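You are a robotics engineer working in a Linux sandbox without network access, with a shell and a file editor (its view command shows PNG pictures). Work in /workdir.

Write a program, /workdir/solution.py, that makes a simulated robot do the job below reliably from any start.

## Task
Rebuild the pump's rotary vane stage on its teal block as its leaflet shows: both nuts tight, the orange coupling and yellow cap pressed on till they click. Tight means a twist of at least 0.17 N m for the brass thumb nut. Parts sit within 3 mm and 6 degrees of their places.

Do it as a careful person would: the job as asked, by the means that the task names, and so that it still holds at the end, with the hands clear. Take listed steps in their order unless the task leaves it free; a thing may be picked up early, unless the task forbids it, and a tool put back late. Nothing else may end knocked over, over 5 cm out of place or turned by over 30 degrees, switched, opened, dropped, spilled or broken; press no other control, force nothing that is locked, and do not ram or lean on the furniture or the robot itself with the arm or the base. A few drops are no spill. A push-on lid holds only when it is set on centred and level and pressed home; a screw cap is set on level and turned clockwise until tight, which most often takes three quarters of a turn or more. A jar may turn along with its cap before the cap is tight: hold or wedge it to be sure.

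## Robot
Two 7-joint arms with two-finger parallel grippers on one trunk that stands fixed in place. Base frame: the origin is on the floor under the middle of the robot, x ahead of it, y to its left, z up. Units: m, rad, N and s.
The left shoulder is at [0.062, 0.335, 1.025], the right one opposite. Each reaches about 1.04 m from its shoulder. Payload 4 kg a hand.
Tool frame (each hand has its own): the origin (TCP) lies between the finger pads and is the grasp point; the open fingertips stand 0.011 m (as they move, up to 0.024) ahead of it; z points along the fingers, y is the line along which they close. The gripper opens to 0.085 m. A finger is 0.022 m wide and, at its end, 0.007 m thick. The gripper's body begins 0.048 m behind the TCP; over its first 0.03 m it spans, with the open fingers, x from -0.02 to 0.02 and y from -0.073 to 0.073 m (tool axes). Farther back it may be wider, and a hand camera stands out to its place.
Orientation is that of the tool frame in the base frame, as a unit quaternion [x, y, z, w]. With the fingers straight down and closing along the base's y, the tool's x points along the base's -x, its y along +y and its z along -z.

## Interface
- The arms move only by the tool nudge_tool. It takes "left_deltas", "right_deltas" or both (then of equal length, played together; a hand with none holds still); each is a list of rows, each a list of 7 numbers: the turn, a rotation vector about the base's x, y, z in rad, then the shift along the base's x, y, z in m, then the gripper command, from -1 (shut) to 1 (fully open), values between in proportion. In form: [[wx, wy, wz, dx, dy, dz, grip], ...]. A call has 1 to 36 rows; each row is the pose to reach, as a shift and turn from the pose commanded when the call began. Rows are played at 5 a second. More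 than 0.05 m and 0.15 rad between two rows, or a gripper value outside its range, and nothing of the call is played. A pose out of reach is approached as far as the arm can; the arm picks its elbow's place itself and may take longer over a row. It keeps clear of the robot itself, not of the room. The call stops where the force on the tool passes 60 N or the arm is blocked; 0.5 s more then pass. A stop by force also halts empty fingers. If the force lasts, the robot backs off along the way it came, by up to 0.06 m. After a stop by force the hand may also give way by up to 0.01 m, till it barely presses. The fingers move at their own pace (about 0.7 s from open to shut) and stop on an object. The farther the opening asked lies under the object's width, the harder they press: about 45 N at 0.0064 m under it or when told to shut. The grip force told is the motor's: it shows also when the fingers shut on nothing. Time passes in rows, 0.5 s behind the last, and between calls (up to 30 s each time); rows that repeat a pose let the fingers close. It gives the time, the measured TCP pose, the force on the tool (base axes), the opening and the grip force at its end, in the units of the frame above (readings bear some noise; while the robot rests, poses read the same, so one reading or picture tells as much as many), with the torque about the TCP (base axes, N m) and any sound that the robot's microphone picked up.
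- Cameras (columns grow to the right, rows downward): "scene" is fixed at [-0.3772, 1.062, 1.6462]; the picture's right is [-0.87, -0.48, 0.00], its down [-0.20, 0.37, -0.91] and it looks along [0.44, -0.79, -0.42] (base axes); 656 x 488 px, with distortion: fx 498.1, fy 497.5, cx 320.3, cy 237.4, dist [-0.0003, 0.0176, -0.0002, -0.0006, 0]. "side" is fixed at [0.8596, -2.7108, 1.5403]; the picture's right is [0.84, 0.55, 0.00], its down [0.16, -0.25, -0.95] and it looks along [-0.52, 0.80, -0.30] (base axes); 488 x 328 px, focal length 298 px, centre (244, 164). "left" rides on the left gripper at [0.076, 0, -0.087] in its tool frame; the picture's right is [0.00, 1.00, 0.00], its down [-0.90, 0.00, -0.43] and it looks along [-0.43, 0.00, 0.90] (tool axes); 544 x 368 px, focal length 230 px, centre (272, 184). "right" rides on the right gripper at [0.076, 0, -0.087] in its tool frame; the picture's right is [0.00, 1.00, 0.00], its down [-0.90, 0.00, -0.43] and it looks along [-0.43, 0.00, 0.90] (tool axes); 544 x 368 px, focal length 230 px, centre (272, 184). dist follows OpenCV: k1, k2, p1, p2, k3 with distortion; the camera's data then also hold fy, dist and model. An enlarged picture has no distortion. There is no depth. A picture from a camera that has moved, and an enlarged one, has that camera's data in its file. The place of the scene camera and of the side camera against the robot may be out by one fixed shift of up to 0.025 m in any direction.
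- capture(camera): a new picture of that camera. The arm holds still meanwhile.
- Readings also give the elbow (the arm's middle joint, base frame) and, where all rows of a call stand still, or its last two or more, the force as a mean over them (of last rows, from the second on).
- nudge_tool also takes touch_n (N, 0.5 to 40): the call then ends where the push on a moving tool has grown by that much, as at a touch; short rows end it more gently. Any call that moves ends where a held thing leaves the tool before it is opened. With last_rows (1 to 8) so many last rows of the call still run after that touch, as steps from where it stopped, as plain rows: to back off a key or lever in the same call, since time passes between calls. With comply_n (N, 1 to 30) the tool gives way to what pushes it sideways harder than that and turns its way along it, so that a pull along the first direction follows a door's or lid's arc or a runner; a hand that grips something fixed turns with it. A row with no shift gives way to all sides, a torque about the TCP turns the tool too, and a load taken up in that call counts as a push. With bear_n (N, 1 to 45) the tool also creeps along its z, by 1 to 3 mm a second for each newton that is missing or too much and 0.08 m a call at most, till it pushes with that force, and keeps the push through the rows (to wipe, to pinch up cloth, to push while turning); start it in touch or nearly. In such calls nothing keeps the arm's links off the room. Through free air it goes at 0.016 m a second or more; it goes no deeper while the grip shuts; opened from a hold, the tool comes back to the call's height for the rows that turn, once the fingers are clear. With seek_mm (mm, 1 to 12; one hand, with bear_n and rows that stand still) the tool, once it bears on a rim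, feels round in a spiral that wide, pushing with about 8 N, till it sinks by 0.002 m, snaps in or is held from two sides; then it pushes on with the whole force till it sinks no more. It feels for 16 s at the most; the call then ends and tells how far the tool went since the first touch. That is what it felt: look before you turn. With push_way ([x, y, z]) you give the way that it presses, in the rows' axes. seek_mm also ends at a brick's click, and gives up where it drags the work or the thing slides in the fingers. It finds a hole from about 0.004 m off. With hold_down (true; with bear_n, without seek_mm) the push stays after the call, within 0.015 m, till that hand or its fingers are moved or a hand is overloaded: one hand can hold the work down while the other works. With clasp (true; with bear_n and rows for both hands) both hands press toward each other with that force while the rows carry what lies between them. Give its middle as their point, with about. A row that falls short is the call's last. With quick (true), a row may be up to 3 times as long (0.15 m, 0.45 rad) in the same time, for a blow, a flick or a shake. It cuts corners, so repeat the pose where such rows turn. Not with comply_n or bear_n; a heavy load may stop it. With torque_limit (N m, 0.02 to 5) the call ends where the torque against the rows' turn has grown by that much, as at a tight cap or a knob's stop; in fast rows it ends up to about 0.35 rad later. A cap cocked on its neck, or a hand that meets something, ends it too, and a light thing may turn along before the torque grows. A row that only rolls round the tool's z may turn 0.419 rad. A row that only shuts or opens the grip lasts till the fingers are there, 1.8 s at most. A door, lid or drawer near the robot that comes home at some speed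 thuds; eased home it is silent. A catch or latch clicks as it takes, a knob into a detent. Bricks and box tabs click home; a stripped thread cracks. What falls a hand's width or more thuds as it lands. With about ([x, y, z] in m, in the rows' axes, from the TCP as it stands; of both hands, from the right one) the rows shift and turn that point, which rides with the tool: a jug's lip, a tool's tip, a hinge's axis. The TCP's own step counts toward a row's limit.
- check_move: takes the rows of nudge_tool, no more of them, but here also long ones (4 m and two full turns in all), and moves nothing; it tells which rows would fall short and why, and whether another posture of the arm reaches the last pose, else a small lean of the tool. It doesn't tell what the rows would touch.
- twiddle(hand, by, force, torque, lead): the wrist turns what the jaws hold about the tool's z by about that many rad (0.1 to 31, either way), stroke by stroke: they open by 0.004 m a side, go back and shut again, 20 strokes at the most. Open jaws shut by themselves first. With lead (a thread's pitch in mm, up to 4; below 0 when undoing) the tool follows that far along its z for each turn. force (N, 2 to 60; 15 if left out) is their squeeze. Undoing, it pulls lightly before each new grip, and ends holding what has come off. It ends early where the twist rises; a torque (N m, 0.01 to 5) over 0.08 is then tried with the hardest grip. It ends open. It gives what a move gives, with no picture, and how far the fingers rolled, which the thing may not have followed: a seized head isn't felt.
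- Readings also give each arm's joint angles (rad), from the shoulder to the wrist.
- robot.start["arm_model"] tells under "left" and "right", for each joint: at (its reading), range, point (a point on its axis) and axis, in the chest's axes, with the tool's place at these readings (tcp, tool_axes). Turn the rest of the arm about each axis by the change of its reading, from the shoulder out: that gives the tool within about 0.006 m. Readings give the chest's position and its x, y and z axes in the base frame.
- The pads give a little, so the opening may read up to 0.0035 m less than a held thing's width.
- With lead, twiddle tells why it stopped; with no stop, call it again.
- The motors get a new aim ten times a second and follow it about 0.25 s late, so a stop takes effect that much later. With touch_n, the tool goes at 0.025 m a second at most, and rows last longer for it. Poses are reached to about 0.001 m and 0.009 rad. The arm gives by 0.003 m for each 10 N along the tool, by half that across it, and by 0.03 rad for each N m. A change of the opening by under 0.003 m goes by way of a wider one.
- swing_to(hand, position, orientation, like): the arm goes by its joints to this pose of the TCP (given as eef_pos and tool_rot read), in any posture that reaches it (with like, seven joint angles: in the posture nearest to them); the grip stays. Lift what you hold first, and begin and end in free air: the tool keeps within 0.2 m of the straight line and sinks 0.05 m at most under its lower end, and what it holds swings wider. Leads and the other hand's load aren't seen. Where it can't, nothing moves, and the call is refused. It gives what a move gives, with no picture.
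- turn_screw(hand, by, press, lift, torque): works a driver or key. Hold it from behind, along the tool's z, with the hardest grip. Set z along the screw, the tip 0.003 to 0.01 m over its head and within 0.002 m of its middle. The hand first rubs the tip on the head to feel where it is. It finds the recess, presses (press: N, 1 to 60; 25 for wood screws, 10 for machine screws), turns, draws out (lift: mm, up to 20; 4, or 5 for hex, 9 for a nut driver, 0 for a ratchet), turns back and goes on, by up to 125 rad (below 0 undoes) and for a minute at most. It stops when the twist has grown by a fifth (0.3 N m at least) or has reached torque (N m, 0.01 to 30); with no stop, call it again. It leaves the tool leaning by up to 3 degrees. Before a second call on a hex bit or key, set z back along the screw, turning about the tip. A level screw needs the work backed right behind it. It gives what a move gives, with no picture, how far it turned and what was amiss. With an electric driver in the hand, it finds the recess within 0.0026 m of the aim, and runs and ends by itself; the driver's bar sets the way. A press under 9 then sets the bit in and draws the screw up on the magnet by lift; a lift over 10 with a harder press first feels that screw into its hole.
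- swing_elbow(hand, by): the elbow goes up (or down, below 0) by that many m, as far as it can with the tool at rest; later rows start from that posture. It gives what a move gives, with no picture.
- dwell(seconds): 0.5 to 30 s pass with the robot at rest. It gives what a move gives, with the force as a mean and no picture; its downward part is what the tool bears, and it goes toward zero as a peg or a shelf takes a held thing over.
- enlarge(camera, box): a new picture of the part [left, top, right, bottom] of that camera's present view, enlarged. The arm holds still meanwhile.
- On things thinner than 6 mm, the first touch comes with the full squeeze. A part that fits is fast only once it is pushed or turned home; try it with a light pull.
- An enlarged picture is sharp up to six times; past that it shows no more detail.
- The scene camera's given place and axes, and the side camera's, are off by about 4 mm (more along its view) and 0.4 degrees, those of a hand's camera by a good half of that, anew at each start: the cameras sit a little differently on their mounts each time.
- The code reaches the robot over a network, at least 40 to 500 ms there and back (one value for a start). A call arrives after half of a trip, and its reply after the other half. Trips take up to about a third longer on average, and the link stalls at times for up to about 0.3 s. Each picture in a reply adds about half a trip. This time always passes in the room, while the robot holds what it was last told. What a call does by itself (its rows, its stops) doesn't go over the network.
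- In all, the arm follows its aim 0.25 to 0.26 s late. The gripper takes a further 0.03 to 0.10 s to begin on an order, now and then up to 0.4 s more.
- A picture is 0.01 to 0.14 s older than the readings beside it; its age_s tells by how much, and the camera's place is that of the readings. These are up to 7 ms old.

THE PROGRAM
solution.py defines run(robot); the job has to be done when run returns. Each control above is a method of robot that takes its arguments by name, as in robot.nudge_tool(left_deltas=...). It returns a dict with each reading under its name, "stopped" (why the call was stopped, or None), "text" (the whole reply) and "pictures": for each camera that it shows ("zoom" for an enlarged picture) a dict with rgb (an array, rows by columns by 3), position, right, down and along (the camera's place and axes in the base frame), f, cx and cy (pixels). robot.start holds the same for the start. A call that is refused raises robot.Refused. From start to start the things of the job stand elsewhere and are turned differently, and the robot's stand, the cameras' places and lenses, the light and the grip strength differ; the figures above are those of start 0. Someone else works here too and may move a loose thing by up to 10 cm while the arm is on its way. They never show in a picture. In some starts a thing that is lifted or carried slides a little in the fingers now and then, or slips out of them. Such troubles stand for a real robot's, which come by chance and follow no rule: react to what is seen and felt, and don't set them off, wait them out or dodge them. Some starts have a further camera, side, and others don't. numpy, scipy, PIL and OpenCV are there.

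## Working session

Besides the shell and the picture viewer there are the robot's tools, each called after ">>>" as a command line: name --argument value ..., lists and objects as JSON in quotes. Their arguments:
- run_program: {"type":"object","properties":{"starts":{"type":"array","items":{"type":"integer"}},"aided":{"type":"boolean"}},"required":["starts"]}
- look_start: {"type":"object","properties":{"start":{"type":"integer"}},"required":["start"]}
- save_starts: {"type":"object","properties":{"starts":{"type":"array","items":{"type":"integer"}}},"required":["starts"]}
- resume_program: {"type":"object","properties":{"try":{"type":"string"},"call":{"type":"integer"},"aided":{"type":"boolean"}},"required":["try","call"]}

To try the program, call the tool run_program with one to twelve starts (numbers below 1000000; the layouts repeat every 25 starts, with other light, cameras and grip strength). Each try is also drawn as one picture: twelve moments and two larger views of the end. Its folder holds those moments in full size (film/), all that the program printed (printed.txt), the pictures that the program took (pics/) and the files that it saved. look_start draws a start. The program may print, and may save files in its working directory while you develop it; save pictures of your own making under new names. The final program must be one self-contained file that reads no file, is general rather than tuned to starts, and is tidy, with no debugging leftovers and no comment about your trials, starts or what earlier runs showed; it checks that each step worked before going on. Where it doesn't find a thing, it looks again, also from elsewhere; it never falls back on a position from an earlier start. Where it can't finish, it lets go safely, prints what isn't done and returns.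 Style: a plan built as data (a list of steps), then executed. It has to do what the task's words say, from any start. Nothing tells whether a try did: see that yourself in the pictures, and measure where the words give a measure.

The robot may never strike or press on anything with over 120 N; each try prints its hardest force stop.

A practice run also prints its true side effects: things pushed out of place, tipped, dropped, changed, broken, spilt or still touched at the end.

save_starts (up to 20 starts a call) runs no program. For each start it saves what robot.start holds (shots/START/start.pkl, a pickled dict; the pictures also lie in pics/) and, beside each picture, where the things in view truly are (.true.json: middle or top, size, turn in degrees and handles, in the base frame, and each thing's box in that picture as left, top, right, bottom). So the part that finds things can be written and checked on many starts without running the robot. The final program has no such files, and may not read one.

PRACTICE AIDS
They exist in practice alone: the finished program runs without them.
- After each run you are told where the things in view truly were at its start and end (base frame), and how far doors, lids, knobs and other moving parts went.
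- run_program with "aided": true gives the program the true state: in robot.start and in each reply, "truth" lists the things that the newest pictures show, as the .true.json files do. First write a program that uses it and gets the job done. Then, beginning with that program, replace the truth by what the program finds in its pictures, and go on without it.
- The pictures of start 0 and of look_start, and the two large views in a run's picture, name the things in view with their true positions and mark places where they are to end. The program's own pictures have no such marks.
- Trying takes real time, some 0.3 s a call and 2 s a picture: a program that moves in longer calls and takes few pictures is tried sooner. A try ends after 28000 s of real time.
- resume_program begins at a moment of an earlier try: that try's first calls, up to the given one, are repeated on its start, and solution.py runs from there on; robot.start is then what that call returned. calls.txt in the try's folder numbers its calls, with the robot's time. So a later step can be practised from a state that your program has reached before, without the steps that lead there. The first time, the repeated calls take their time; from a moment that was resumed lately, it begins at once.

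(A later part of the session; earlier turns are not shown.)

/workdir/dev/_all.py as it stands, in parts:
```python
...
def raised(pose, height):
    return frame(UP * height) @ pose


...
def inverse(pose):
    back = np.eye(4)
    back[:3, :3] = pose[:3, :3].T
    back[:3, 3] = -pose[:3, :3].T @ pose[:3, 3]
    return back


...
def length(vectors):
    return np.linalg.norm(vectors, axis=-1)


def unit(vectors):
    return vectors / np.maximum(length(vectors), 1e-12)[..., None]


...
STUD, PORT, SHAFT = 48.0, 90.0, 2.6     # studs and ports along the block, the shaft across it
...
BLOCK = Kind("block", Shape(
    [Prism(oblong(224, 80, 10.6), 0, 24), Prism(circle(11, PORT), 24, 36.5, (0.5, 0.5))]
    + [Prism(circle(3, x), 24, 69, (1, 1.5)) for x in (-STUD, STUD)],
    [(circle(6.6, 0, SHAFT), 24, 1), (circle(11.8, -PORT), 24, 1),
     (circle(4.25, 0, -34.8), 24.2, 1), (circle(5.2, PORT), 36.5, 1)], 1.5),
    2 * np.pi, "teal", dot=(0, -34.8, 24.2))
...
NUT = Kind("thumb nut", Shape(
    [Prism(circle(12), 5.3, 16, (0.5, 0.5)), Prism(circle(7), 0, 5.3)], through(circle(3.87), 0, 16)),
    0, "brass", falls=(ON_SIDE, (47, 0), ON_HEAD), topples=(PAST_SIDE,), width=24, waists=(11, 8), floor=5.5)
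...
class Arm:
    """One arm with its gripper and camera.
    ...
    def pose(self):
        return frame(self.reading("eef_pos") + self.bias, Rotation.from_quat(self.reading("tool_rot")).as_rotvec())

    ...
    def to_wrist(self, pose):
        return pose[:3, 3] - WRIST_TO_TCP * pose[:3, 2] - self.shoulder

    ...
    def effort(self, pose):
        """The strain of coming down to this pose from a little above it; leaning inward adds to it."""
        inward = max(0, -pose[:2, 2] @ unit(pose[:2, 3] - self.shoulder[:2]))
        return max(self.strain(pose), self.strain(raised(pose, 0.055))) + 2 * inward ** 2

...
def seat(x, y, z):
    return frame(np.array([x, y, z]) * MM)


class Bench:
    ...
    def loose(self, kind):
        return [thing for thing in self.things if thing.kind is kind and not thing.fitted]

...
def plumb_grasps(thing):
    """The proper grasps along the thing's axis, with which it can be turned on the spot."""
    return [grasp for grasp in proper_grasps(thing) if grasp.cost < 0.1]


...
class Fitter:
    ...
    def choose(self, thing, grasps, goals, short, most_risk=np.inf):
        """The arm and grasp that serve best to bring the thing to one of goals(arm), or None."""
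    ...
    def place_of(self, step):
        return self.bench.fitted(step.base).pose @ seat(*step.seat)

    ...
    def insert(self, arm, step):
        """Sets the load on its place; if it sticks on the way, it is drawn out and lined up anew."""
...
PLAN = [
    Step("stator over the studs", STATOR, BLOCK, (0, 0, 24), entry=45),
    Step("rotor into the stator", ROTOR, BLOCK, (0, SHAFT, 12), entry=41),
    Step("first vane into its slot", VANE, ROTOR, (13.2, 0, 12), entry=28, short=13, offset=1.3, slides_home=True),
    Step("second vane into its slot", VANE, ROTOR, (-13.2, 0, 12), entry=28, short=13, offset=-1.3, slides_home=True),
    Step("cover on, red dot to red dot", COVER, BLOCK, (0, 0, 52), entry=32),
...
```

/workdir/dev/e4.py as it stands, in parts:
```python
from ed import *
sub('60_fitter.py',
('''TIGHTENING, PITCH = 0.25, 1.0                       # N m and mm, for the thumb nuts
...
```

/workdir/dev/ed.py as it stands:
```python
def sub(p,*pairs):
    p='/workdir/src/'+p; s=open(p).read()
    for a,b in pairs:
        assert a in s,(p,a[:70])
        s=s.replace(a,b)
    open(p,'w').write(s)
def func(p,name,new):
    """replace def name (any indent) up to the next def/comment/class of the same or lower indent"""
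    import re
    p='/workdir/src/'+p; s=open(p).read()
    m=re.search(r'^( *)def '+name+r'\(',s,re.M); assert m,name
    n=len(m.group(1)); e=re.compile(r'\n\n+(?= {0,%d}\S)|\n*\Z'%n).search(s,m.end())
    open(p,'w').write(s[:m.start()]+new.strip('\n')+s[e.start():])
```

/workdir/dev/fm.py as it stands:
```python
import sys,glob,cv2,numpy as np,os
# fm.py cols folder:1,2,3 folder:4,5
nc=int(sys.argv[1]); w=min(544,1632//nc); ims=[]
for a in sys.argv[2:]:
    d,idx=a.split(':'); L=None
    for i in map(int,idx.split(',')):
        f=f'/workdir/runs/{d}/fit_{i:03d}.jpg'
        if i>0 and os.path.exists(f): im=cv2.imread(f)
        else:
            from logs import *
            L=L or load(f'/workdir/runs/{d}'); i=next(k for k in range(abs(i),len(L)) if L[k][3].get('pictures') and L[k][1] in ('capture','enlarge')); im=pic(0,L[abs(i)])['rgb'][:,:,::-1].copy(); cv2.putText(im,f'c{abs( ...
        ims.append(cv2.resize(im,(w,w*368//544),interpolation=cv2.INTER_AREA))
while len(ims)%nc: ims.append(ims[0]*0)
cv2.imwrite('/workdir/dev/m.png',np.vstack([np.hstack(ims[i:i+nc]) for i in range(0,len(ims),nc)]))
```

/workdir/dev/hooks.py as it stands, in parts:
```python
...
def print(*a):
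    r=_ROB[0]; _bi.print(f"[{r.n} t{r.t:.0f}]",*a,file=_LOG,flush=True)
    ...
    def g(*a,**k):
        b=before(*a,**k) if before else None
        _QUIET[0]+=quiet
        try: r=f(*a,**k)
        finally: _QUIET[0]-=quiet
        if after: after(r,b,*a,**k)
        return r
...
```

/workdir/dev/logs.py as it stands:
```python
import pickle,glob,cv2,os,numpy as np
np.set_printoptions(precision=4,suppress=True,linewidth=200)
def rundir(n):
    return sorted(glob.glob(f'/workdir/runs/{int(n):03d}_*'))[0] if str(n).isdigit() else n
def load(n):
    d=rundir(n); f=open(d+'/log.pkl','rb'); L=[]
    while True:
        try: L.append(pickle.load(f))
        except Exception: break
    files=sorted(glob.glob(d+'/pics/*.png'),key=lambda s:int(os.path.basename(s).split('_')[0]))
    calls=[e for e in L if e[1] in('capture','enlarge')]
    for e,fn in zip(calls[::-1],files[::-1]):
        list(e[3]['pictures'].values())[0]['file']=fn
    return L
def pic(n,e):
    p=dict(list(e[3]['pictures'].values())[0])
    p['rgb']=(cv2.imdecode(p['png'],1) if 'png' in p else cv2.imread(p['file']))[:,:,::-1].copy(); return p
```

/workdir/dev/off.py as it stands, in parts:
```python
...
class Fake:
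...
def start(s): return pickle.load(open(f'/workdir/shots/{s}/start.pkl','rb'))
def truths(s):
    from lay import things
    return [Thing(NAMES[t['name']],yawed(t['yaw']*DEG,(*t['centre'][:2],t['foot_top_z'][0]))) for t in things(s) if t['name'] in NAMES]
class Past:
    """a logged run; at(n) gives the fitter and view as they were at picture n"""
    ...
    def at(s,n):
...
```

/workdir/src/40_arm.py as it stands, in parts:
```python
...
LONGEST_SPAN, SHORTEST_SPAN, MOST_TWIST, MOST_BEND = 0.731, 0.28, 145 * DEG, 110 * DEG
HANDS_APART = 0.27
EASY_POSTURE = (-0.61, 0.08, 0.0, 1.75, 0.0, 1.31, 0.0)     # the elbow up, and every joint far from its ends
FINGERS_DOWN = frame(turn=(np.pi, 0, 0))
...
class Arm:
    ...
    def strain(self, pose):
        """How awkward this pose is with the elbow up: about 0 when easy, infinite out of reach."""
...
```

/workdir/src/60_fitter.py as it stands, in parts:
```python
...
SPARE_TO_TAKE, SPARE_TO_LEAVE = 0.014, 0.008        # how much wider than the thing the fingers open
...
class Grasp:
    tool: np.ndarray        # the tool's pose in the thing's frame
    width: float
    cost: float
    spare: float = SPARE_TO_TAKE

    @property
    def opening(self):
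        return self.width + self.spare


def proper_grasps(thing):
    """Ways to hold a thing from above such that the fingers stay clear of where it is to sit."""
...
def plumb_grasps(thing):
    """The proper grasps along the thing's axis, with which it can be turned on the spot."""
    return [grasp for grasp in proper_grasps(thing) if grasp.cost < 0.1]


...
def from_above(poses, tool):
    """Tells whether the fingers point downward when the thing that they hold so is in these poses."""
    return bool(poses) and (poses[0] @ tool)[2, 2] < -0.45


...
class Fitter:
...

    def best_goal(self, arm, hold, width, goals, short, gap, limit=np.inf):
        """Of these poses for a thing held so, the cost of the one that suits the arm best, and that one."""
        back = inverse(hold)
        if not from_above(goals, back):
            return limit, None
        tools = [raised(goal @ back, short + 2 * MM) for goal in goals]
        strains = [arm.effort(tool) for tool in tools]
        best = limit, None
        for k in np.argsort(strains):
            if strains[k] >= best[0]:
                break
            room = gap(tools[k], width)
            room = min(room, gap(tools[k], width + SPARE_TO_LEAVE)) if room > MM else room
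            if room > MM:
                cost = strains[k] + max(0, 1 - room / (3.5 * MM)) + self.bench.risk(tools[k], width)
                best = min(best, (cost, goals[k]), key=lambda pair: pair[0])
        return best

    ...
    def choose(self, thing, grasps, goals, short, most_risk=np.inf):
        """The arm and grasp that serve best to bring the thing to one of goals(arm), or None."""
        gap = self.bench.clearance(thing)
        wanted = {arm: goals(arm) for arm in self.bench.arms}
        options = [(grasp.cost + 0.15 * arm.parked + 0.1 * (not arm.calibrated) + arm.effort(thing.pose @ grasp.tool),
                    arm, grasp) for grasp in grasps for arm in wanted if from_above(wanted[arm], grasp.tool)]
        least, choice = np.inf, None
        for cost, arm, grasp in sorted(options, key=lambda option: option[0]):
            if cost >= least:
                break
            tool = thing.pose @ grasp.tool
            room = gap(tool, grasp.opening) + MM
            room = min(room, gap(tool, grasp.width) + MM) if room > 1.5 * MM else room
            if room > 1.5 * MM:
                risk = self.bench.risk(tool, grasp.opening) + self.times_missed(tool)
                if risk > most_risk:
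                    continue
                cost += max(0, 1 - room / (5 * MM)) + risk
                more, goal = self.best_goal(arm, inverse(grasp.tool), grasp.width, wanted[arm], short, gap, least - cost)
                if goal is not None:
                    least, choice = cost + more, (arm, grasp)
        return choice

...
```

>>> run_program --starts '[91,1004,2191,2025,2041,1019,2008,2100]'

```text
start 91: the program ran to its end; ended at 833 s after 373 calls; force stops 0; side effects: none; picture: runs/043_start91/film.png
truly, at the start (base frame, m): pump block middle [0.508, 0.212, 0.775], turned 145.0 degrees; pump stator middle [0.613, 0.287, 0.754], turned 133.0 degrees; slotted rotor middle [0.766, 0.061, 0.782], turned -53.0 degrees; pump vane middle [0.687, 0.001, 0.771], turned -53.0 degrees; pump vane middle [0.725, 0.029, 0.771], turned -53.0 degrees; stator cover middle [0.348, 0.148, 0.75], turned -54.0 degrees; inlet strainer middle [0.523, -0.032, 0.752], turned 137.0 degrees; exhaust poppet middle [0.648, -0.028, 0.757], turned -53.0 degrees; brass thumb nut middle [0.491, 0.05, 0.748], turned 22.0 degrees; brass thumb nut middle [0.332, 0.289, 0.748], turned -28.0 degrees; drive coupling middle [0.435, 0.027, 0.75], turned -55.0 degrees; exhaust cap middle [0.705, 0.209, 0.755], turned -88.0 degrees; rotary vane stage leaflet middle [0.772, 0.425, 0.873], turned -43.0 degrees; rotor stand middle [0.707, 0.016, 0.753], turned -53.0 degrees; funnel cup middle [0.767, -0.06, 0.774], turned -45.0 degrees; funnel lid middle [0.732, -0.173, 0.753], turned -45.0 degrees
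truly, at the end (base frame, m): pump block middle [0.508, 0.212, 0.775], turned 145.0 degrees; pump stator middle [0.508, 0.212, 0.778], turned 144.0 degrees; slotted rotor middle [0.506, 0.21, 0.788], turned -36.0 degrees; pump vane middle [0.496, 0.217, 0.777], turned -35.0 degrees; pump vane middle [0.52, 0.201, 0.777], turned -36.0 degrees; stator cover middle [0.508, 0.212, 0.802], turned 145.0 degrees; inlet strainer middle [0.581, 0.16, 0.76], turned 162.0 degrees; exhaust poppet middle [0.435, 0.264, 0.776], turned -20.0 degrees; brass thumb nut middle [0.469, 0.239, 0.808], turned 35.0 degrees; brass thumb nut middle [0.547, 0.184, 0.808], turned -104.0 degrees; drive coupling middle [0.506, 0.21, 0.823], turned -31.0 degrees; exhaust cap middle [0.434, 0.264, 0.779], turned -79.0 degrees

start 1004: the program ran to its end; ended at 869 s after 361 calls; force stops 0; side effects: none; picture: runs/043_start1004/film.png
truly, at the start (base frame, m): pump block middle [0.6, 0.044, 0.775], turned -42.0 degrees; pump stator middle [0.602, 0.186, 0.754], turned 131.0 degrees; slotted rotor middle [0.83, -0.029, 0.782], turned -61.0 degrees; pump vane middle [0.744, -0.076, 0.771], turned -61.0 degrees; pump vane middle [0.785, -0.054, 0.771], turned -61.0 degrees; stator cover middle [0.433, 0.204, 0.75], turned -139.0 degrees; inlet strainer middle [0.338, 0.115, 0.752], turned -82.0 degrees; exhaust poppet middle [0.7, -0.1, 0.757], turned -61.0 degrees; brass thumb nut middle [0.459, 0.049, 0.748], turned 47.0 degrees; brass thumb nut middle [0.547, -0.088, 0.748], turned 135.0 degrees; drive coupling middle [0.734, 0.061, 0.75], turned 153.0 degrees; exhaust cap middle [0.525, -0.17, 0.755], turned -95.0 degrees; rotary vane stage leaflet middle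 [0.818, 0.221, 0.873], turned -47.0 degrees
truly, at the end (base frame, m): pump block middle [0.6, 0.044, 0.775], turned -42.0 degrees; pump stator middle [0.6, 0.045, 0.778], turned 138.0 degrees; slotted rotor middle [0.602, 0.046, 0.788], turned -42.0 degrees; stator cover middle [0.6, 0.044, 0.802], turned -42.0 degrees; inlet strainer middle [0.533, 0.104, 0.76], turned -154.0 degrees; brass thumb nut middle [0.564, 0.076, 0.808], turned 21.0 degrees; brass thumb nut middle [0.636, 0.012, 0.808], turned 113.0 degrees; drive coupling middle [0.602, 0.046, 0.824], turned 141.0 degrees; exhaust cap middle [0.667, -0.016, 0.779], turned -136.0 degrees; door middle [0.334, 0.97, 0.999], turned to 0.0 degrees (shut 0.0, open 100.0)
truly, parts that move: door turns from 0 (shut) to 100 (open) degrees: 0 at the start, 0 to 0 on the way, 0 at the end

start 2191: the program ran to its end; ended at 1009 s after 458 calls; force stops 0; side effects: none; picture: runs/043_start2191/film.png
truly, at the start (base frame, m): pump block middle [0.508, 0.212, 0.775], turned 145.0 degrees; pump stator middle [0.613, 0.287, 0.754], turned 133.0 degrees; slotted rotor middle [0.766, 0.061, 0.782], turned -53.0 degrees; pump vane middle [0.687, 0.001, 0.771], turned -53.0 degrees; pump vane middle [0.725, 0.029, 0.771], turned -53.0 degrees; stator cover middle [0.348, 0.148, 0.75], turned -54.0 degrees; inlet strainer middle [0.523, -0.032, 0.752], turned 137.0 degrees; exhaust poppet middle [0.648, -0.028, 0.757], turned -53.0 degrees; brass thumb nut middle [0.491, 0.05, 0.748], turned 22.0 degrees; brass thumb nut middle [0.332, 0.289, 0.748], turned -28.0 degrees; drive coupling middle [0.435, 0.027, 0.75], turned -55.0 degrees; exhaust cap middle [0.705, 0.209, 0.755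], turned -88.0 degrees; rotary vane stage leaflet middle [0.772, 0.425, 0.873], turned -43.0 degrees; rotor stand middle [0.707, 0.016, 0.753], turned -53.0 degrees
truly, at the end (base frame, m): pump block middle [0.508, 0.212, 0.775], turned 145.0 degrees; pump stator middle [0.508, 0.212, 0.778], turned 145.0 degrees; pump vane middle [0.519, 0.201, 0.777], turned 144.0 degrees; stator cover middle [0.508, 0.212, 0.802], turned 145.0 degrees; inlet strainer middle [0.581, 0.16, 0.76], turned 178.0 degrees; exhaust poppet middle [0.435, 0.264, 0.776], turned 29.0 degrees; brass thumb nut middle [0.469, 0.239, 0.808], turned 52.0 degrees; brass thumb nut middle [0.547, 0.184, 0.808], turned -127.0 degrees; drive coupling middle [0.507, 0.21, 0.823], turned -31.0 degrees; exhaust cap middle [0.434, 0.264, 0.779], turned -109.0 degrees; door lever middle [0.538, 0.907, 1.021], turned to -0.0 degrees (shut 0.0, open 40.0)
truly, parts that move: door lever turns from 0 (shut) to 40 (open) degrees: -0 at the start, -0 to -0 on the way, -0 at the end

start 2025: the program ran to its end; ended at 910 s after 372 calls; force stops 0; side effects: none; picture: runs/043_start2025/film.png
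truly, at the start (base frame, m): pump block middle [0.709, 0.118, 0.775], turned -139.0 degrees; pump stator middle [0.578, 0.249, 0.754], turned 57.0 degrees; slotted rotor middle [0.792, 0.043, 0.782], turned -39.0 degrees; pump vane middle [0.73, -0.034, 0.771], turned -39.0 degrees; pump vane middle [0.76, 0.003, 0.771], turned -39.0 degrees; stator cover middle [0.416, 0.201, 0.75], turned -74.0 degrees; inlet strainer middle [0.456, 0.323, 0.752], turned 111.0 degrees; exhaust poppet middle [0.699, -0.072, 0.757], turned -39.0 degrees; brass thumb nut middle [0.757, 0.298, 0.748], turned 121.0 degrees; brass thumb nut middle [0.67, 0.315, 0.748], turned 58.0 degrees; drive coupling middle [0.586, -0.052, 0.75], turned 88.0 degrees; exhaust cap middle [0.521, 0.07, 0.755], turned -154.0 degrees; rotor stand middle [0.746, -0.014, 0.753], turned -39.0 degrees; rotary vane stage leaflet middle [0.887, 0.396, 0.873], turned -48.0 degrees; funnel lid middle [0.803, -0.173, 0.753], turned -45.0 degrees; funnel cup middle [0.838, -0.06, 0.774], turned -45.0 degrees
truly, at the end (base frame, m): pump block middle [0.709, 0.118, 0.775], turned -139.0 degrees; pump stator middle [0.71, 0.118, 0.778], turned 41.0 degrees; slotted rotor middle [0.711, 0.116, 0.788], turned 43.0 degrees; pump vane middle [0.721, 0.125, 0.777], turned 42.0 degrees; stator cover middle [0.71, 0.118, 0.802], turned -139.0 degrees; inlet strainer middle [0.777, 0.177, 0.76], turned -134.0 degrees; exhaust poppet middle [0.642, 0.059, 0.776], turned -78.0 degrees; brass thumb nut middle [0.673, 0.086, 0.808], turned 138.0 degrees; brass thumb nut middle [0.745, 0.15, 0.808], turned 140.0 degrees; drive coupling middle [0.711, 0.116, 0.824], turned 39.0 degrees; exhaust cap middle [0.642, 0.058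, 0.779], turned -52.0 degrees

start 2041: the program ran to its end; ended at 921 s after 353 calls; force stops 0; side effects: none; picture: runs/043_start2041/film.png
truly, at the start (base frame, m): pump block middle [0.508, 0.212, 0.775], turned 145.0 degrees; pump stator middle [0.613, 0.287, 0.754], turned 133.0 degrees; slotted rotor middle [0.766, 0.061, 0.782], turned -53.0 degrees; pump vane middle [0.687, 0.001, 0.771], turned -53.0 degrees; pump vane middle [0.725, 0.029, 0.771], turned -53.0 degrees; stator cover middle [0.348, 0.148, 0.75], turned -54.0 degrees; inlet strainer middle [0.523, -0.032, 0.752], turned 137.0 degrees; exhaust poppet middle [0.648, -0.028, 0.757], turned -53.0 degrees; brass thumb nut middle [0.491, 0.05, 0.748], turned 22.0 degrees; brass thumb nut middle [0.332, 0.289, 0.748], turned -28.0 degrees; drive coupling middle [0.435, 0.027, 0.75], turned -55.0 degrees; exhaust cap middle [0.705, 0.209, 0.755], turned -88.0 degrees; funnel lid middle [0.732, -0.173, 0.753], turned -45.0 degrees; funnel cup middle [0.767, -0.06, 0.774], turned -45.0 degrees; rotor stand middle [0.707, 0.016, 0.753], turned -53.0 degrees; rubber bung middle [0.81, -0.145, 0.751], turned -45.0 degrees
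truly, at the end (base frame, m): pump block middle [0.508, 0.212, 0.775], turned 145.0 degrees; pump stator middle [0.508, 0.212, 0.778], turned 144.0 degrees; stator cover middle [0.508, 0.212, 0.802], turned 144.0 degrees; brass thumb nut middle [0.469, 0.239, 0.808], turned 46.0 degrees; brass thumb nut middle [0.547, 0.184, 0.808], turned 18.0 degrees; drive coupling middle [0.506, 0.209, 0.823], turned -121.0 degrees; exhaust cap middle [0.434, 0.264, 0.779], turned -123.0 degrees; door lever middle [0.538, 0.907, 1.021], turned to -0.0 degrees (shut 0.0, open 40.0)
truly, parts that move: door lever turns from 0 (shut) to 40 (open) degrees: -0 at the start, -0 to -0 on the way, -0 at the end

start 1019: the program ran to its end; ended at 764 s after 344 calls; force stops 0; side effects: none; picture: runs/043_start1019/film.png
truly, at the start (base frame, m): pump block middle [0.475, -0.258, 0.775], turned -93.0 degrees; pump stator middle [0.511, -0.049, 0.754], turned -92.0 degrees; slotted rotor middle [0.523, -0.462, 0.782], turned -94.0 degrees; pump vane middle [0.424, -0.455, 0.771], turned -94.0 degrees; pump vane middle [0.471, -0.458, 0.771], turned -94.0 degrees; stator cover middle [0.358, -0.082, 0.75], turned -104.0 degrees; inlet strainer middle [0.361, 0.023, 0.752], turned 75.0 degrees; exhaust poppet middle [0.375, -0.452, 0.757], turned -94.0 degrees; brass thumb nut middle [0.339, -0.195, 0.748], turned -27.0 degrees; brass thumb nut middle [0.617, -0.345, 0.748], turned 155.0 degrees; drive coupling middle [0.597, -0.11, 0.75], turned -25.0 degrees; exhaust cap middle [0.349, -0.324, 0.755], turned -97.0 degrees; funnel cup middle [0.45, -0.535, 0.774], turned -90.0 degrees; rotor stand middle [0.449, -0.457, 0.753], turned -94.0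 degrees; side-arm flask middle [0.542, -0.603, 0.792], turned 60.0 degrees; rubber bung middle [0.42, -0.625, 0.751], turned -90.0 degrees
truly, at the end (base frame, m): pump block middle [0.475, -0.258, 0.775], turned -93.0 degrees; pump stator middle [0.475, -0.259, 0.778], turned -93.0 degrees; slotted rotor middle [0.478, -0.259, 0.788], turned -92.0 degrees; pump vane middle [0.478, -0.272, 0.777], turned -90.0 degrees; stator cover middle [0.475, -0.258, 0.802], turned -93.0 degrees; inlet strainer middle [0.48, -0.169, 0.76], turned 72.0 degrees; brass thumb nut middle [0.473, -0.306, 0.808], turned -29.0 degrees; brass thumb nut middle [0.478, -0.21, 0.808], turned 67.0 degrees; drive coupling middle [0.478, -0.259, 0.824], turned -13.0 degrees; exhaust cap middle [0.471, -0.348, 0.779], turned 141.0 degrees; funnel cup middle [0.45, -0.535, 0.774], turned -90.0 degrees; funnel lid middle [0.345, -0.59, 0.753], turned -90.0 degrees; rubber bung middle [0.42, -0.625, 0.751], turned -90.0 degrees; rotor stand middle [0.449, -0.457, 0.753], turned -94.0 degrees; side-arm flask middle [0.542, -0.603, 0.792], turned 60.0 degrees; flask weight ring middle [0.47, -0.74, 0.753], turned -90.0 degrees

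start 2008: the program ran to its end; ended at 810 s after 364 calls; force stops 0; side effects: none; picture: runs/043_start2008/film.png
truly, at the start (base frame, m): pump block middle [0.599, 0.22, 0.775], turned -31.0 degrees; pump stator middle [0.508, 0.404, 0.754], turned -128.0 degrees; slotted rotor middle [0.732, 0.085, 0.782], turned -52.0 degrees; pump vane middle [0.654, 0.024, 0.771], turned -52.0 degrees; pump vane middle [0.691, 0.053, 0.771], turned -52.0 degrees; stator cover middle [0.342, 0.215, 0.75], turned -109.0 degrees; inlet strainer middle [0.567, 0.099, 0.752], turned 17.0 degrees; exhaust poppet middle [0.615, -0.005, 0.757], turned -52.0 degrees; brass thumb nut middle [0.465, 0.199, 0.748], turned -135.0 degrees; brass thumb nut middle [0.375, 0.082, 0.748], turned 177.0 degrees; drive coupling middle [0.813, 0.036, 0.75], turned 148.0 degrees; exhaust cap middle [0.436, 0.057, 0.755], turned -154.0 degrees
truly, at the end (base frame, m): pump block middle [0.599, 0.22, 0.775], turned -31.0 degrees; pump stator middle [0.599, 0.221, 0.778], turned 149.0 degrees; stator cover middle [0.599, 0.22, 0.802], turned -31.0 degrees; inlet strainer middle [0.522, 0.267, 0.76], turned 30.0 degrees; brass thumb nut middle [0.558, 0.245, 0.808], turned 167.0 degrees; drive coupling middle [0.601, 0.222, 0.823], turned 162.0 degrees; exhaust cap middle [0.676, 0.174, 0.779], turned -155.0 degrees

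start 2100: the program ran to its end; ended at 626 s after 313 calls; force stops 0; side effects: none; picture: runs/043_start2100/film.png
truly, at the start (base frame, m): pump block middle [0.709, 0.118, 0.775], turned -139.0 degrees; pump stator middle [0.578, 0.249, 0.754], turned 57.0 degrees; slotted rotor middle [0.792, 0.043, 0.782], turned -39.0 degrees; pump vane middle [0.73, -0.034, 0.771], turned -39.0 degrees; pump vane middle [0.76, 0.003, 0.771], turned -39.0 degrees; stator cover middle [0.416, 0.201, 0.75], turned -74.0 degrees; inlet strainer middle [0.456, 0.323, 0.752], turned 111.0 degrees; exhaust poppet middle [0.699, -0.072, 0.757], turned -39.0 degrees; brass thumb nut middle [0.757, 0.298, 0.748], turned 121.0 degrees; brass thumb nut middle [0.67, 0.315, 0.748], turned 58.0 degrees; drive coupling middle [0.586, -0.052, 0.75], turned 88.0 degrees; exhaust cap middle [0.521, 0.07, 0.755], turned -154.0 degrees
truly, at the end (base frame, m): pump block middle [0.709, 0.118, 0.775], turned -139.0 degrees; pump stator middle [0.709, 0.118, 0.778], turned 41.0 degrees; slotted rotor middle [0.711, 0.116, 0.788], turned 41.0 degrees; pump vane middle [0.721, 0.125, 0.777], turned 41.0 degrees; stator cover middle [0.71, 0.118, 0.802], turned -139.0 degrees; exhaust poppet middle [0.699, -0.072, 0.757], turned -39.0 degrees; brass thumb nut middle [0.673, 0.086, 0.808], turned 136.0 degrees; brass thumb nut middle [0.745, 0.15, 0.814], turned 68.0 degrees; drive coupling middle [0.586, -0.052, 0.75], turned 88.0 degrees; exhaust cap middle [0.581, 0.139, 0.755], turned -142.0 degrees
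```

```bash
cd /workdir && cat dev/s.sh; bash dev/s.sh 043 | cut -c1-200
```

```text
#!/bin/bash
# summary of a run number
for d in $(ls -d /workdir/runs/$1_* | sort -t t -k3 -n); do echo "== $(basename $d) done $(grep -c Done: $d/dev.txt) snaps $(grep -c 'snap' $d/dev.txt) tight $(grep -c 'torque asked' $d/dev.txt) twiddles $(grep -c 'twiddle' $d/dev.txt) seeks $(grep -c 'nudge_tool 10 ' $d/dev.txt) $(tail -1 $d/dev.txt | cut -c1-25)"; grep -v "  fit \|judge\|feel\|HOLD True\|CHOOSE\|TAKEN\|CAL \|CALL\|INSPECT\|Done:\|END" $d/dev.txt | grep "^\[" | sed 's/  */ /g; s/\[ /[/g; s/ \]/]/g'| cut -c1-150; done
== 043_start91 done 11 snaps 2 tight 2 twiddles 6 seeks 0 [373 t833] END cpu 89.056
[76 t104] HOLD False [-0.79 -0.03 2.89] [0.22 0.1 -0.93] q=0.85 0.0099
[157 t212] the cover has slipped out of the fingers
[174 t245] EXAMINE cover [348.67 146.03 739.65] yaw -53.9 tilt 0.0
== 043_start1004 done 11 snaps 2 tight 2 twiddles 7 seeks 0 [361 t869] END cpu 79.902
[184 t269] the thumb nut has slipped out of the fingers
[200 t292] EXAMINE thumb nut [457.59 46.54 741.06] yaw 1.2 tilt 0.0
== 043_start1019 done 11 snaps 2 tight 2 twiddles 6 seeks 1 [344 t764] END cpu 67.266
== 043_start2008 done 11 snaps 2 tight 2 twiddles 6 seeks 0 [364 t810] END cpu 76.377
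[1 t8] UNWIND left [2.09 -0.73 1.31 1.67 0.7 1.67 2.36] [-0.57 0.08 0.04 1.75 0. 1.31 0.] None
[71 t108] SETDOWN stator [525. 30. 739.45] yaw -60.0 tilt 0.0
[228 t465] the thumb nut does not show where it was
[239 t486] EXAMINE thumb nut [414.18 131.23 739.45] yaw -0.5 tilt 0.0
== 043_start2025 done 11 snaps 2 tight 2 twiddles 6 seeks 2 [372 t910] END cpu 73.243
[134 t207] SETDOWN vane [510. 135. 739.93] yaw 150.0 tilt 0.0
== 043_start2041 done 11 snaps 2 tight 2 twiddles 6 seeks 1 [353 t921] END cpu 74.332
== 043_start2100 done 6 snaps 0 tight 1 twiddles 3 seeks 0 [313 t626] END cpu 68.555
[1 t8] UNWIND left [2.15 -0.78 1.27 1.63 0.74 1.74 2.3] [-0.56 0.08 0.06 1.74 -0.01 1.31 0.01] None
[135 t212] SETDOWN vane [555. 15. 740.63] yaw 150.0 tilt 0.0
[255 t530] the thumb nut is on its place, but is not fastened
[262 t541] the thumb nut is on its place, but is not fastened
[269 t552] the thumb nut is on its place, but is not fastened
[276 t563] the thumb nut is on its place, but is not fastened
[283 t574] the thumb nut is on its place, but is not fastened
[290 t584] the thumb nut is on its place, but is not fastened
[297 t596] the thumb nut is on its place, but is not fastened
[304 t607] the thumb nut is on its place, but is not fastened
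[311 t618] the thumb nut is on its place, but is not fastened
[311 t618] Gave up: Trouble('9 tries did not do it')
[311 t618] Not done: second nut on and tight; coupling pressed on the shaft; strainer into IN; poppet into OUT; cap pressed on over the poppet
== 043_start2191 done 11 snaps 2 tight 2 twiddles 6 seeks 0 [458 t1009] END cpu 114.2
[125 t178] the vane has slipped out of the fingers
[143 t216] EXAMINE vane [803.36 -17.34 742.59] yaw -162.0 tilt 89.5
[160 t253] SETDOWN vane [585. 30. 740.04] yaw -30.0 tilt 0.0
[170 t266] the vane has slipped out of the fingers
[190 t290] EXAMINE vane [635.68 18.62 746.53] yaw 167.1 tilt 90.0
[216 t349] SETDOWN vane [450. 105. 738.69] yaw 150.0 tilt 0.0
[266 t424] HOLD False [-0.93 0.13 2.92] [-0.02 -0.25 -2.63] q=0.65 0.024
[266 t424] the cover stopped 21 mm short
[268 t427] HOLD False [-0.35 0.11 -0.08] [-0.04 -0.57 -1.63] q=0.85 0.024
[420 t960] HOLD False [-0.49 -0. 2.37] [-0. 0.43 -0.] q=0.77 0.0151
```

```bash
cd /workdir && awk '/Done: first nut/{f=1} f' runs/043_start2100/dev.txt | head -48 | cut -c1-190; python3 dev/fm.py 3 043_start2100:229,233,236,243,249,254
```

```text
[229 t499] Done: first nut on and tight
[229 t499]   CHOOSE thumb nut ('left', 'twist -31 lean 8') 0.2s
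[231 t503]       fit thumb nut [ 0.48 -0.25  0.  ] [0. 0. 0.] q=0.87 z=740.6
[233 t506]       fit thumb nut [-0.13 -0.1   0.  ] [0. 0. 0.] q=0.96 z=740.6
[235 t508]       feel 5 True [-0.37 -0.4  -0.05] [-0.4  0.1  0.3]
[237 t509]       fit thumb nut [ 0.13 -0.42  0.  ] [0. 0. 0.] q=0.90 z=740.6
[237 t509]   TAKEN thumb nut 0.0242 [ 0.22 -0.24 -0.27] yaw 0.1 tilt 0.4
[238 t511]       feel 12 True [-0.38  0.4  -0.15] [-0.6  0.3 -1. ]
[240 t515]     HOLD True [-0.06 -0.01  0.07] [ 0.02 -0.02 -0.  ] q=0.95 0.0242
[241 t515]       fit block [ 0.26 -0.25  0.  ] [0.   0.   0.01] q=0.96 z=740.6
[243 t517]       fit block [-0.27 -0.14  0.  ] [ 0.    0.   -0.03] q=0.97 z=740.6
[246 t520]     HOLD True [-0.06 -0.01  0.06] [ 0.02 -0.03 -0.  ] q=0.96 0.0242
[248 t522]       feel 5 True [-0.56  0.28  0.14] [-0.4  0.8 -0.9]
[251 t525]       fit block [0.36 0.01 0.  ] [0.  0.  0.1] q=0.96 z=740.6
[252 t525]   INSPECT thumb nut [ 0.17 -0.19  5.86] yaw -0.0 tilt 0.1 q=0.92
[254 t530]       fit block [-0.31  0.35  0.  ] [ 0.    0.   -0.03] q=0.91 z=740.6
[255 t530]   INSPECT thumb nut [ 0.06 -0.22  6.06] yaw -0.0 tilt 0.1 q=0.90
[255 t530]   CHOOSE thumb nut None 0.1s
[255 t530]   the thumb nut is on its place, but is not fastened
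[257 t532]       fit block [ 0.01 -0.56  0.  ] [ 0.    0.   -0.04] q=0.91 z=740.6
[258 t532]   INSPECT thumb nut [ 0.05 -0.26  6.21] yaw -0.0 tilt 0.1 q=0.89
[261 t541]       fit block [-0.09  0.61  0.  ] [0.   0.   0.02] q=0.93 z=740.6
[262 t541]   INSPECT thumb nut [ 0.09 -0.09  5.79] yaw -0.0 tilt 0.1 q=0.90
[262 t541]   CHOOSE thumb nut None 0.1s
[262 t541]   the thumb nut is on its place, but is not fastened
[264 t544]       fit block [ 0.1  -0.06  0.  ] [0.   0.   0.04] q=0.94 z=740.6
[265 t544]   INSPECT thumb nut [ 0.05 -0.07  5.97] yaw -0.0 tilt 0.1 q=0.92
[268 t552]       fit block [ 0.04 -0.15  0.  ] [ 0.    0.   -0.05] q=0.90 z=740.6
[269 t552]   INSPECT thumb nut [ 0.07 -0.27  6.17] yaw 0.0 tilt 0.1 q=0.90
[269 t552]   CHOOSE thumb nut None 0.1s
[269 t552]   the thumb nut is on its place, but is not fastened
[271 t555]       fit block [-0.09 -0.08  0.  ] [0.   0.   0.01] q=0.90 z=740.6
[272 t555]   INSPECT thumb nut [ 0.08 -0.29  6.03] yaw -0.0 tilt 0.1 q=0.89
[275 t563]       fit block [0.12 0.18 0.  ] [0.   0.   0.04] q=0.92 z=740.6
[276 t563]   INSPECT thumb nut [0.14 0.12 5.05] yaw 0.0 tilt 0.2 q=0.90
[276 t563]   CHOOSE thumb nut None 0.1s
[276 t563]   the thumb nut is on its place, but is not fastened
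[278 t565]       fit block [ 0.05 -0.1   0.  ] [0.   0.   0.01] q=0.93 z=740.6
[279 t565]   INSPECT thumb nut [0.16 0.13 4.92] yaw -0.0 tilt 0.3 q=0.88
[282 t574]       fit block [-0.3  -0.16  0.  ] [ 0.    0.   -0.09] q=0.88 z=740.6
[283 t574]   INSPECT thumb nut [ 0.08 -0.24  5.9 ] yaw -0.0 tilt 0.1 q=0.89
[283 t574]   CHOOSE thumb nut None 0.1s
[283 t574]   the thumb nut is on its place, but is not fastened
[285 t576]       fit block [0.07 0.11 0.  ] [0.   0.   0.03] q=0.92 z=740.6
[286 t576]   INSPECT thumb nut [ 0.11 -0.14  5.92] yaw 0.0 tilt 0.2 q=0.88
[289 t584]       fit block [-0.09  0.07  0.  ] [ 0.    0.   -0.02] q=0.92 z=740.6
[290 t584]   INSPECT thumb nut [0.18 0.13 4.93] yaw -0.0 tilt 0.2 q=0.91
[290 t584]   CHOOSE thumb nut None 0.1s
```

View /workdir/dev/m.png

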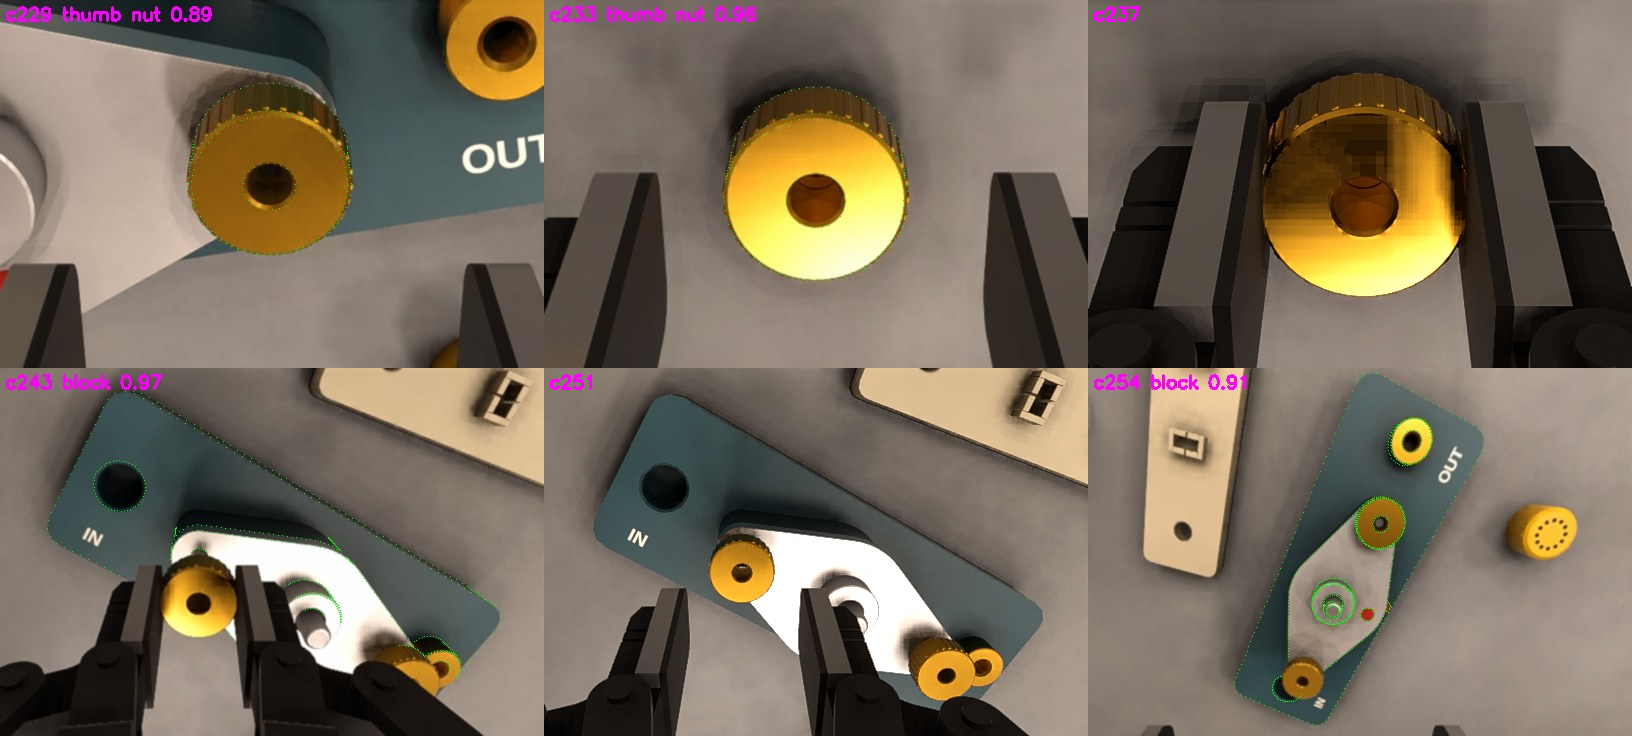

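```bash
cd /workdir/dev && cat > t34.py <<'E'
from off import *
P=Past('043_start2100'); f,arm,v=P.at(255); b=f.bench
st=PLAN[6]; t=b.loose(NUT)[0]; t.pose=raised(f.place_of(st),0.006)
print(t.pose[:3,3],[a.shoulder for a in b.arms])
G=plumb_grasps(t); print(len(G))
for a in b.arms:
    tool=t.pose@G[0].tool
    print(a.side,length(a.to_wrist(tool)),length(a.to_wrist(raised(tool,0.055))),min(a.effort(t.pose@g.tool) for g in G))
for s in list(range(25))+[2100,2025,2050,2075,2125,2150,2175,1000,1025]:
    S=start(s); arms=[Arm(Fake(S),x) for x in('left','right')]; B=[t for t in truths(s%25) if t.kind is BLOCK][0]
    r=[]
    for x in (STUD,-STUD):
        tool=B.pose@seat(x,0,66)@G[0].tool
        r.append(min((length(a.to_wrist(tool)),length(a.to_wrist(raised(tool,0.055)))) for a in arms))
    print(s,arms[0].shoulder,np.array(S['chest position']),np.array(max(r)))
E
python3 t34.py
```

```text
[0.7458 0.1494 0.8066] [array([0.06  , 0.3301, 1.0247]), array([ 0.06  , -0.3299,  1.0247])]
24
left 0.7193855400301514 0.7306418329206774 2.1285762749685624
right 0.8453623455939234 0.8549616530332074 inf
0 [0.0601 0.3301 1.0249] [0.0001 0.0001 1.0249] [0.7186 0.7298]
1 [0.0601 0.33   1.0247] [0.0001 0.     1.0247] [0.6606 0.6727]
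2 [0.06   0.33   1.0248] [-0.     -0.      1.0248] [0.5824 0.5962]
3 [0.0599 0.33   1.0246] [-0.0001  0.      1.0246] [0.6075 0.6207]
4 [0.06   0.3301 1.0247] [-0.      0.0001  1.0247] [0.6687 0.6807]
5 [0.0601 0.33   1.0247] [ 0.0001 -0.      1.0247] [0.5149 0.5305]
6 [0.0601 0.33   1.0247] [ 0.0001 -0.      1.0247] [0.6112 0.6244]
7 [0.0599 0.3299 1.0248] [-0.0001 -0.0001  1.0248] [0.6273 0.6401]
8 [0.06   0.3301 1.0248] [0.     0.0001 1.0248] [0.6076 0.6208]
9 [0.0602 0.33   1.0248] [0.0002 0.     1.0248] [0.6305 0.6433]
10 [0.06   0.3302 1.0246] [-0.      0.0002  1.0246] [0.6559 0.6682]
11 [0.06   0.3301 1.0251] [-0.      0.0001  1.0251] [0.613  0.6261]
12 [0.0601 0.33   1.0249] [ 0.0001 -0.      1.0249] [0.4634 0.4806]
13 [0.06   0.3302 1.0247] [0.     0.0002 1.0247] [0.5606 0.5749]
14 [0.0601 0.33   1.0247] [0.0001 0.     1.0247] [0.5693 0.5834]
15 [0.0601 0.3299 1.0248] [ 0.0001 -0.0001  1.0248] [0.5889 0.6025]
16 [0.0601 0.3303 1.0248] [0.0001 0.0003 1.0248] [0.5226 0.5379]
17 [0.06   0.33   1.0249] [-0.     -0.      1.0249] [0.4752 0.492 ]
18 [0.0598 0.3301 1.0248] [-0.0002  0.0001  1.0248] [0.6316 0.6443]
19 [0.0602 0.33   1.0248] [ 0.0002 -0.      1.0248] [0.4505 0.4682]
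20 [0.0599 0.3298 1.0247] [-0.0001 -0.0002  1.0247] [0.6262 0.639 ]
21 [0.0599 0.33   1.0249] [-0.0001 -0.      1.0249] [0.642  0.6545]
22 [0.0599 0.3298 1.0249] [-0.0001 -0.0002  1.0249] [0.6924 0.704 ]
23 [0.06   0.3299 1.0247] [-0.     -0.0001  1.0247] [0.5937 0.6073]
24 [0.06   0.33   1.0247] [-0.      0.      1.0247] [0.5253 0.5405]
2100 [0.06   0.3301 1.0247] [-0.      0.0001  1.0247] [0.7188 0.73  ]
2025 [0.06   0.3299 1.0248] [ 0.     -0.0001  1.0248] [0.7187 0.7299]
2050 [0.0598 0.3301 1.0248] [-0.0002  0.0001  1.0248] [0.7189 0.7301]
2075 [0.0603 0.33   1.0247] [0.0003 0.     1.0247] [0.7184 0.7297]
2125 [0.0601 0.3299 1.0248] [ 0.0001 -0.0001  1.0248] [0.7186 0.7298]
2150 [0.0603 0.3298 1.0249] [ 0.0003 -0.0002  1.0249] [0.7184 0.7296]
2175 [0.06   0.3298 1.0249] [ 0.     -0.0002  1.0249] [0.7187 0.7299]
1000 [0.0599 0.33   1.0248] [-0.0001  0.      1.0248] [0.7188 0.73  ]
1025 [0.0602 0.33   1.0247] [ 0.0002 -0.      1.0247] [0.7185 0.7298]
```

```bash
cd /workdir/dev && python3 - <<'E'
import glob,re,numpy as np
from collections import Counter
n=0; C=Counter()
for f in sorted(glob.glob('../runs/*/dev.txt')):
    s=open(f).read()
    P=[np.array(m[1].split(),float)[:2] for m in re.findall(r'judge block (0\.[7-9]\d|1\.00) \[([^\]]*)\]',s)]
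    if len(P)>1:
        n+=1; d=np.linalg.norm(np.array(P)-P[0],axis=1).max()
        if d>9: print(f,d)
    C.update(set(re.findall(r'the ([a-z ]+) does not show where it was',s)))
print(n,C)
E
python3 - <<'E'
import sys; sys.path.insert(0,'/workdir/dev')
from ed import *
func('40_arm.py','effort','''
    def effort(self, pose):
        """The strain of coming down to this pose from above it; leaning inward or a short approach adds to it."""
        inward = max(0, -pose[:2, 2] @ unit(pose[:2, 3] - self.shoulder[:2]))
        approach = self.strain(raised(pose, 0.055))
        if np.isinf(approach) and pose[2, 2] < -0.999:
            approach = 3 + self.strain(raised(pose, 0.01))
        return max(self.strain(pose), approach) + 2 * inward ** 2
''')
E
cat >> t34.py <<'E'
goal=f.place_of(st); print(f.choose(t,G,lambda a:[goal],0.006))
E
python3 t34.py | tail -5
```

```text
119 Counter({'stator': 7, 'thumb nut': 6, 'strainer': 5, 'cover': 4, 'coupling': 3, 'cap': 3, 'vane': 2, 'rotor': 1, 'poppet': 1})
1025 [0.0602 0.33   1.0247] [ 0.0002 -0.      1.0247] [0.7185 0.7298]
(<sol.Arm object at 0x7fa4128c82f0>, Grasp(tool=array([[-0.5   ,  0.866 ,  0.    , -0.    ],
       [ 0.866 ,  0.5   ,  0.    , -0.    ],
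       [ 0.    ,  0.    , -1.    ,  0.0295],
       [ 0.    ,  0.    ,  0.    ,  1.    ]]), width=0.024, cost=np.float64(2.4492935982947064e-16), spare=0.014))
```

```bash
cd /workdir/dev && python3 - <<'E'
from ed import *
func('40_arm.py','effort','''
    def effort(self, pose, approach=APPROACH):
        """The strain of coming down to this pose from so far above it; leaning inward adds to it."""
        inward = max(0, -pose[:2, 2] @ unit(pose[:2, 3] - self.shoulder[:2]))
        return max(self.strain(pose), self.strain(raised(pose, approach))) + 2 * inward ** 2
''')
sub('40_arm.py',('HANDS_APART = 0.27\n','HANDS_APART, APPROACH = 0.27, 0.055\n'))
sub('60_fitter.py',('''    spare: float = SPARE_TO_TAKE
''','''    spare: float = SPARE_TO_TAKE
    approach: float = APPROACH
'''),
('return [grasp for grasp in proper_grasps(thing) if grasp.cost < 0.1]','return [replace(grasp, approach=0.01) for grasp in proper_grasps(thing) if grasp.cost < 0.1]'),
('goals, short, gap, limit=np.inf):','goals, short, gap, limit=np.inf, approach=APPROACH):'),
('strains = [arm.effort(tool) for tool in tools]','strains = [arm.effort(tool, approach) for tool in tools]'),
('''        options = [(grasp.cost + 0.15 * arm.parked + 0.1 * (not arm.calibrated) + arm.effort(thing.pose @ grasp.tool),
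                    arm, grasp) for grasp in grasps for arm in wanted if from_above(wanted[arm], grasp.tool)]
''','''        options = [(grasp.cost + 0.15 * arm.parked + 0.1 * (not arm.calibrated)
                    + arm.effort(thing.pose @ grasp.tool, grasp.approach), arm, grasp)
                   for grasp in grasps for arm in wanted if from_above(wanted[arm], grasp.tool)]
'''),
('''                more, goal = self.best_goal(arm, inverse(grasp.tool), grasp.width, wanted[arm], short, gap, least - cost)
''','''                more, goal = self.best_goal(arm, inverse(grasp.tool), grasp.width, wanted[arm], short, gap,
                                            least - cost, grasp.approach)
'''))
E
python3 t34.py | tail -4; cat t6.py; cat t28.py
```

```text
(<sol.Arm object at 0x7fc6559182f0>, Grasp(tool=array([[-0.5   ,  0.866 ,  0.    , -0.    ],
       [ 0.866 ,  0.5   ,  0.    , -0.    ],
       [ 0.    ,  0.    , -1.    ,  0.0295],
       [ 0.    ,  0.    ,  0.    ,  1.    ]]), width=0.024, cost=np.float64(2.4492935982947064e-16), spare=0.014, approach=0.01))
# offline planning test: every step on every layout, and fallen parts
from off import *
import time
def drag(f,t):
    def stop(arm,g): raise KeyError(f'[drag {arm.side[0]} {180-tilt_of(g)/DEG:.0f}]')
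    f.bench.go_over=stop
    try: f.drag_clear(t); return '[none]'
    except KeyError as e:
        t.pose=frame(f.bench.way_out(t))@t.pose; return e.args[0]+str(f.next_move(st,t) is not None)
rng=np.random.default_rng(0)
for s in map(int,sys.argv[2:]):
    f=Fitter(Fake(start(s)),PLAN); b=f.bench; b.table=0.74; T=truths(s); out=[]; t0=time.time()
    for t in b.things:
        m=[u for u in T if u.kind is t.kind]
        if m: t.pose=m[0].pose; T.remove(m[0]); b.ground.append(t.middle[:2])
    for st in PLAN:
        t=b.loose(st.kind)[0]
        if t.pose is not None:
          home=t.pose
          for fall in ([None] if sys.argv[1]=='n' else st.kind.falls):
            if fall:
                t.pose=home; p=(*Thing(t.kind,(b.free_places(t,UPRIGHT,b.arms[rng.integers(2)])+[home])[0]).middle[:2],0.74); t.pose=yawed(rng.uniform(0,6.28),p)@t.kind.rest(fall)
            r=st.kind.name[-5:]+(str(fall[0]) if fall else '')+':'
            for k in range(4):
                try: arm,g,fl=f.next_move(st,t)
                except TypeError: r+='FAIL'+drag(f,t); break
                r+=f"{arm.side[0]}{180-tilt_of(t.pose@g.tool)/DEG:.0f}"
                if fl: break
                fl,t.pose=next((fl,p) for fl in t.kind.landings if (p:=f.best_goal(arm,inverse(g.tool),g.width,f.on_table(t,fl,arm),0.002,b.clearance(t))[1]) is not None); r+=f'>{fl[0]}>'
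                if fl in t.kind.topples: t.pose=yawed(bearing(t.pose[:,2]),(*t.middle[:2],.74))@t.kind.rest(t.kind.falls[0] if fl[0]>90 else UPRIGHT)
            out.append(r)
        t.pose=f.place_of(st); t.fitted=True
    print(s,*out,f'{time.time()-t0:.0f}s',flush=True)
from off import *
for floor,short in ((15.5,16),(17.5,13)):
  VANE.floor=floor; PLAN[2].short=PLAN[3].short=short; out=[]
  for s in range(25):
    f=Fitter(Fake(start(s)),PLAN); b=f.bench; b.table=0.74; T=truths(s)
    for t in b.things:
        m=[u for u in T if u.kind is t.kind]
        if m: t.pose=m[0].pose; T.remove(m[0]); b.ground.append(t.middle[:2])
    for st in PLAN[:4]:
        t=min(b.loose(st.kind),key=lambda t: 9 if t.pose is None else length(t.middle-b.block.middle))
        if t.pose is not None and st.kind is VANE:
            arm,g,fl=f.next_move(st,t)
            ok=f.best_goal(arm,inverse(g.tool),g.width,next(f.ways_in(st))[0],short*MM+MM,b.clearance(t))[1] is not None
            out.append(f"{180-tilt_of(t.pose@g.tool)/DEG:.0f}"+('' if fl else 'T')+('' if ok or not fl else 'H'))
        t.pose=f.place_of(st); t.fitted=True
  print(floor,short,' '.join(out))
```

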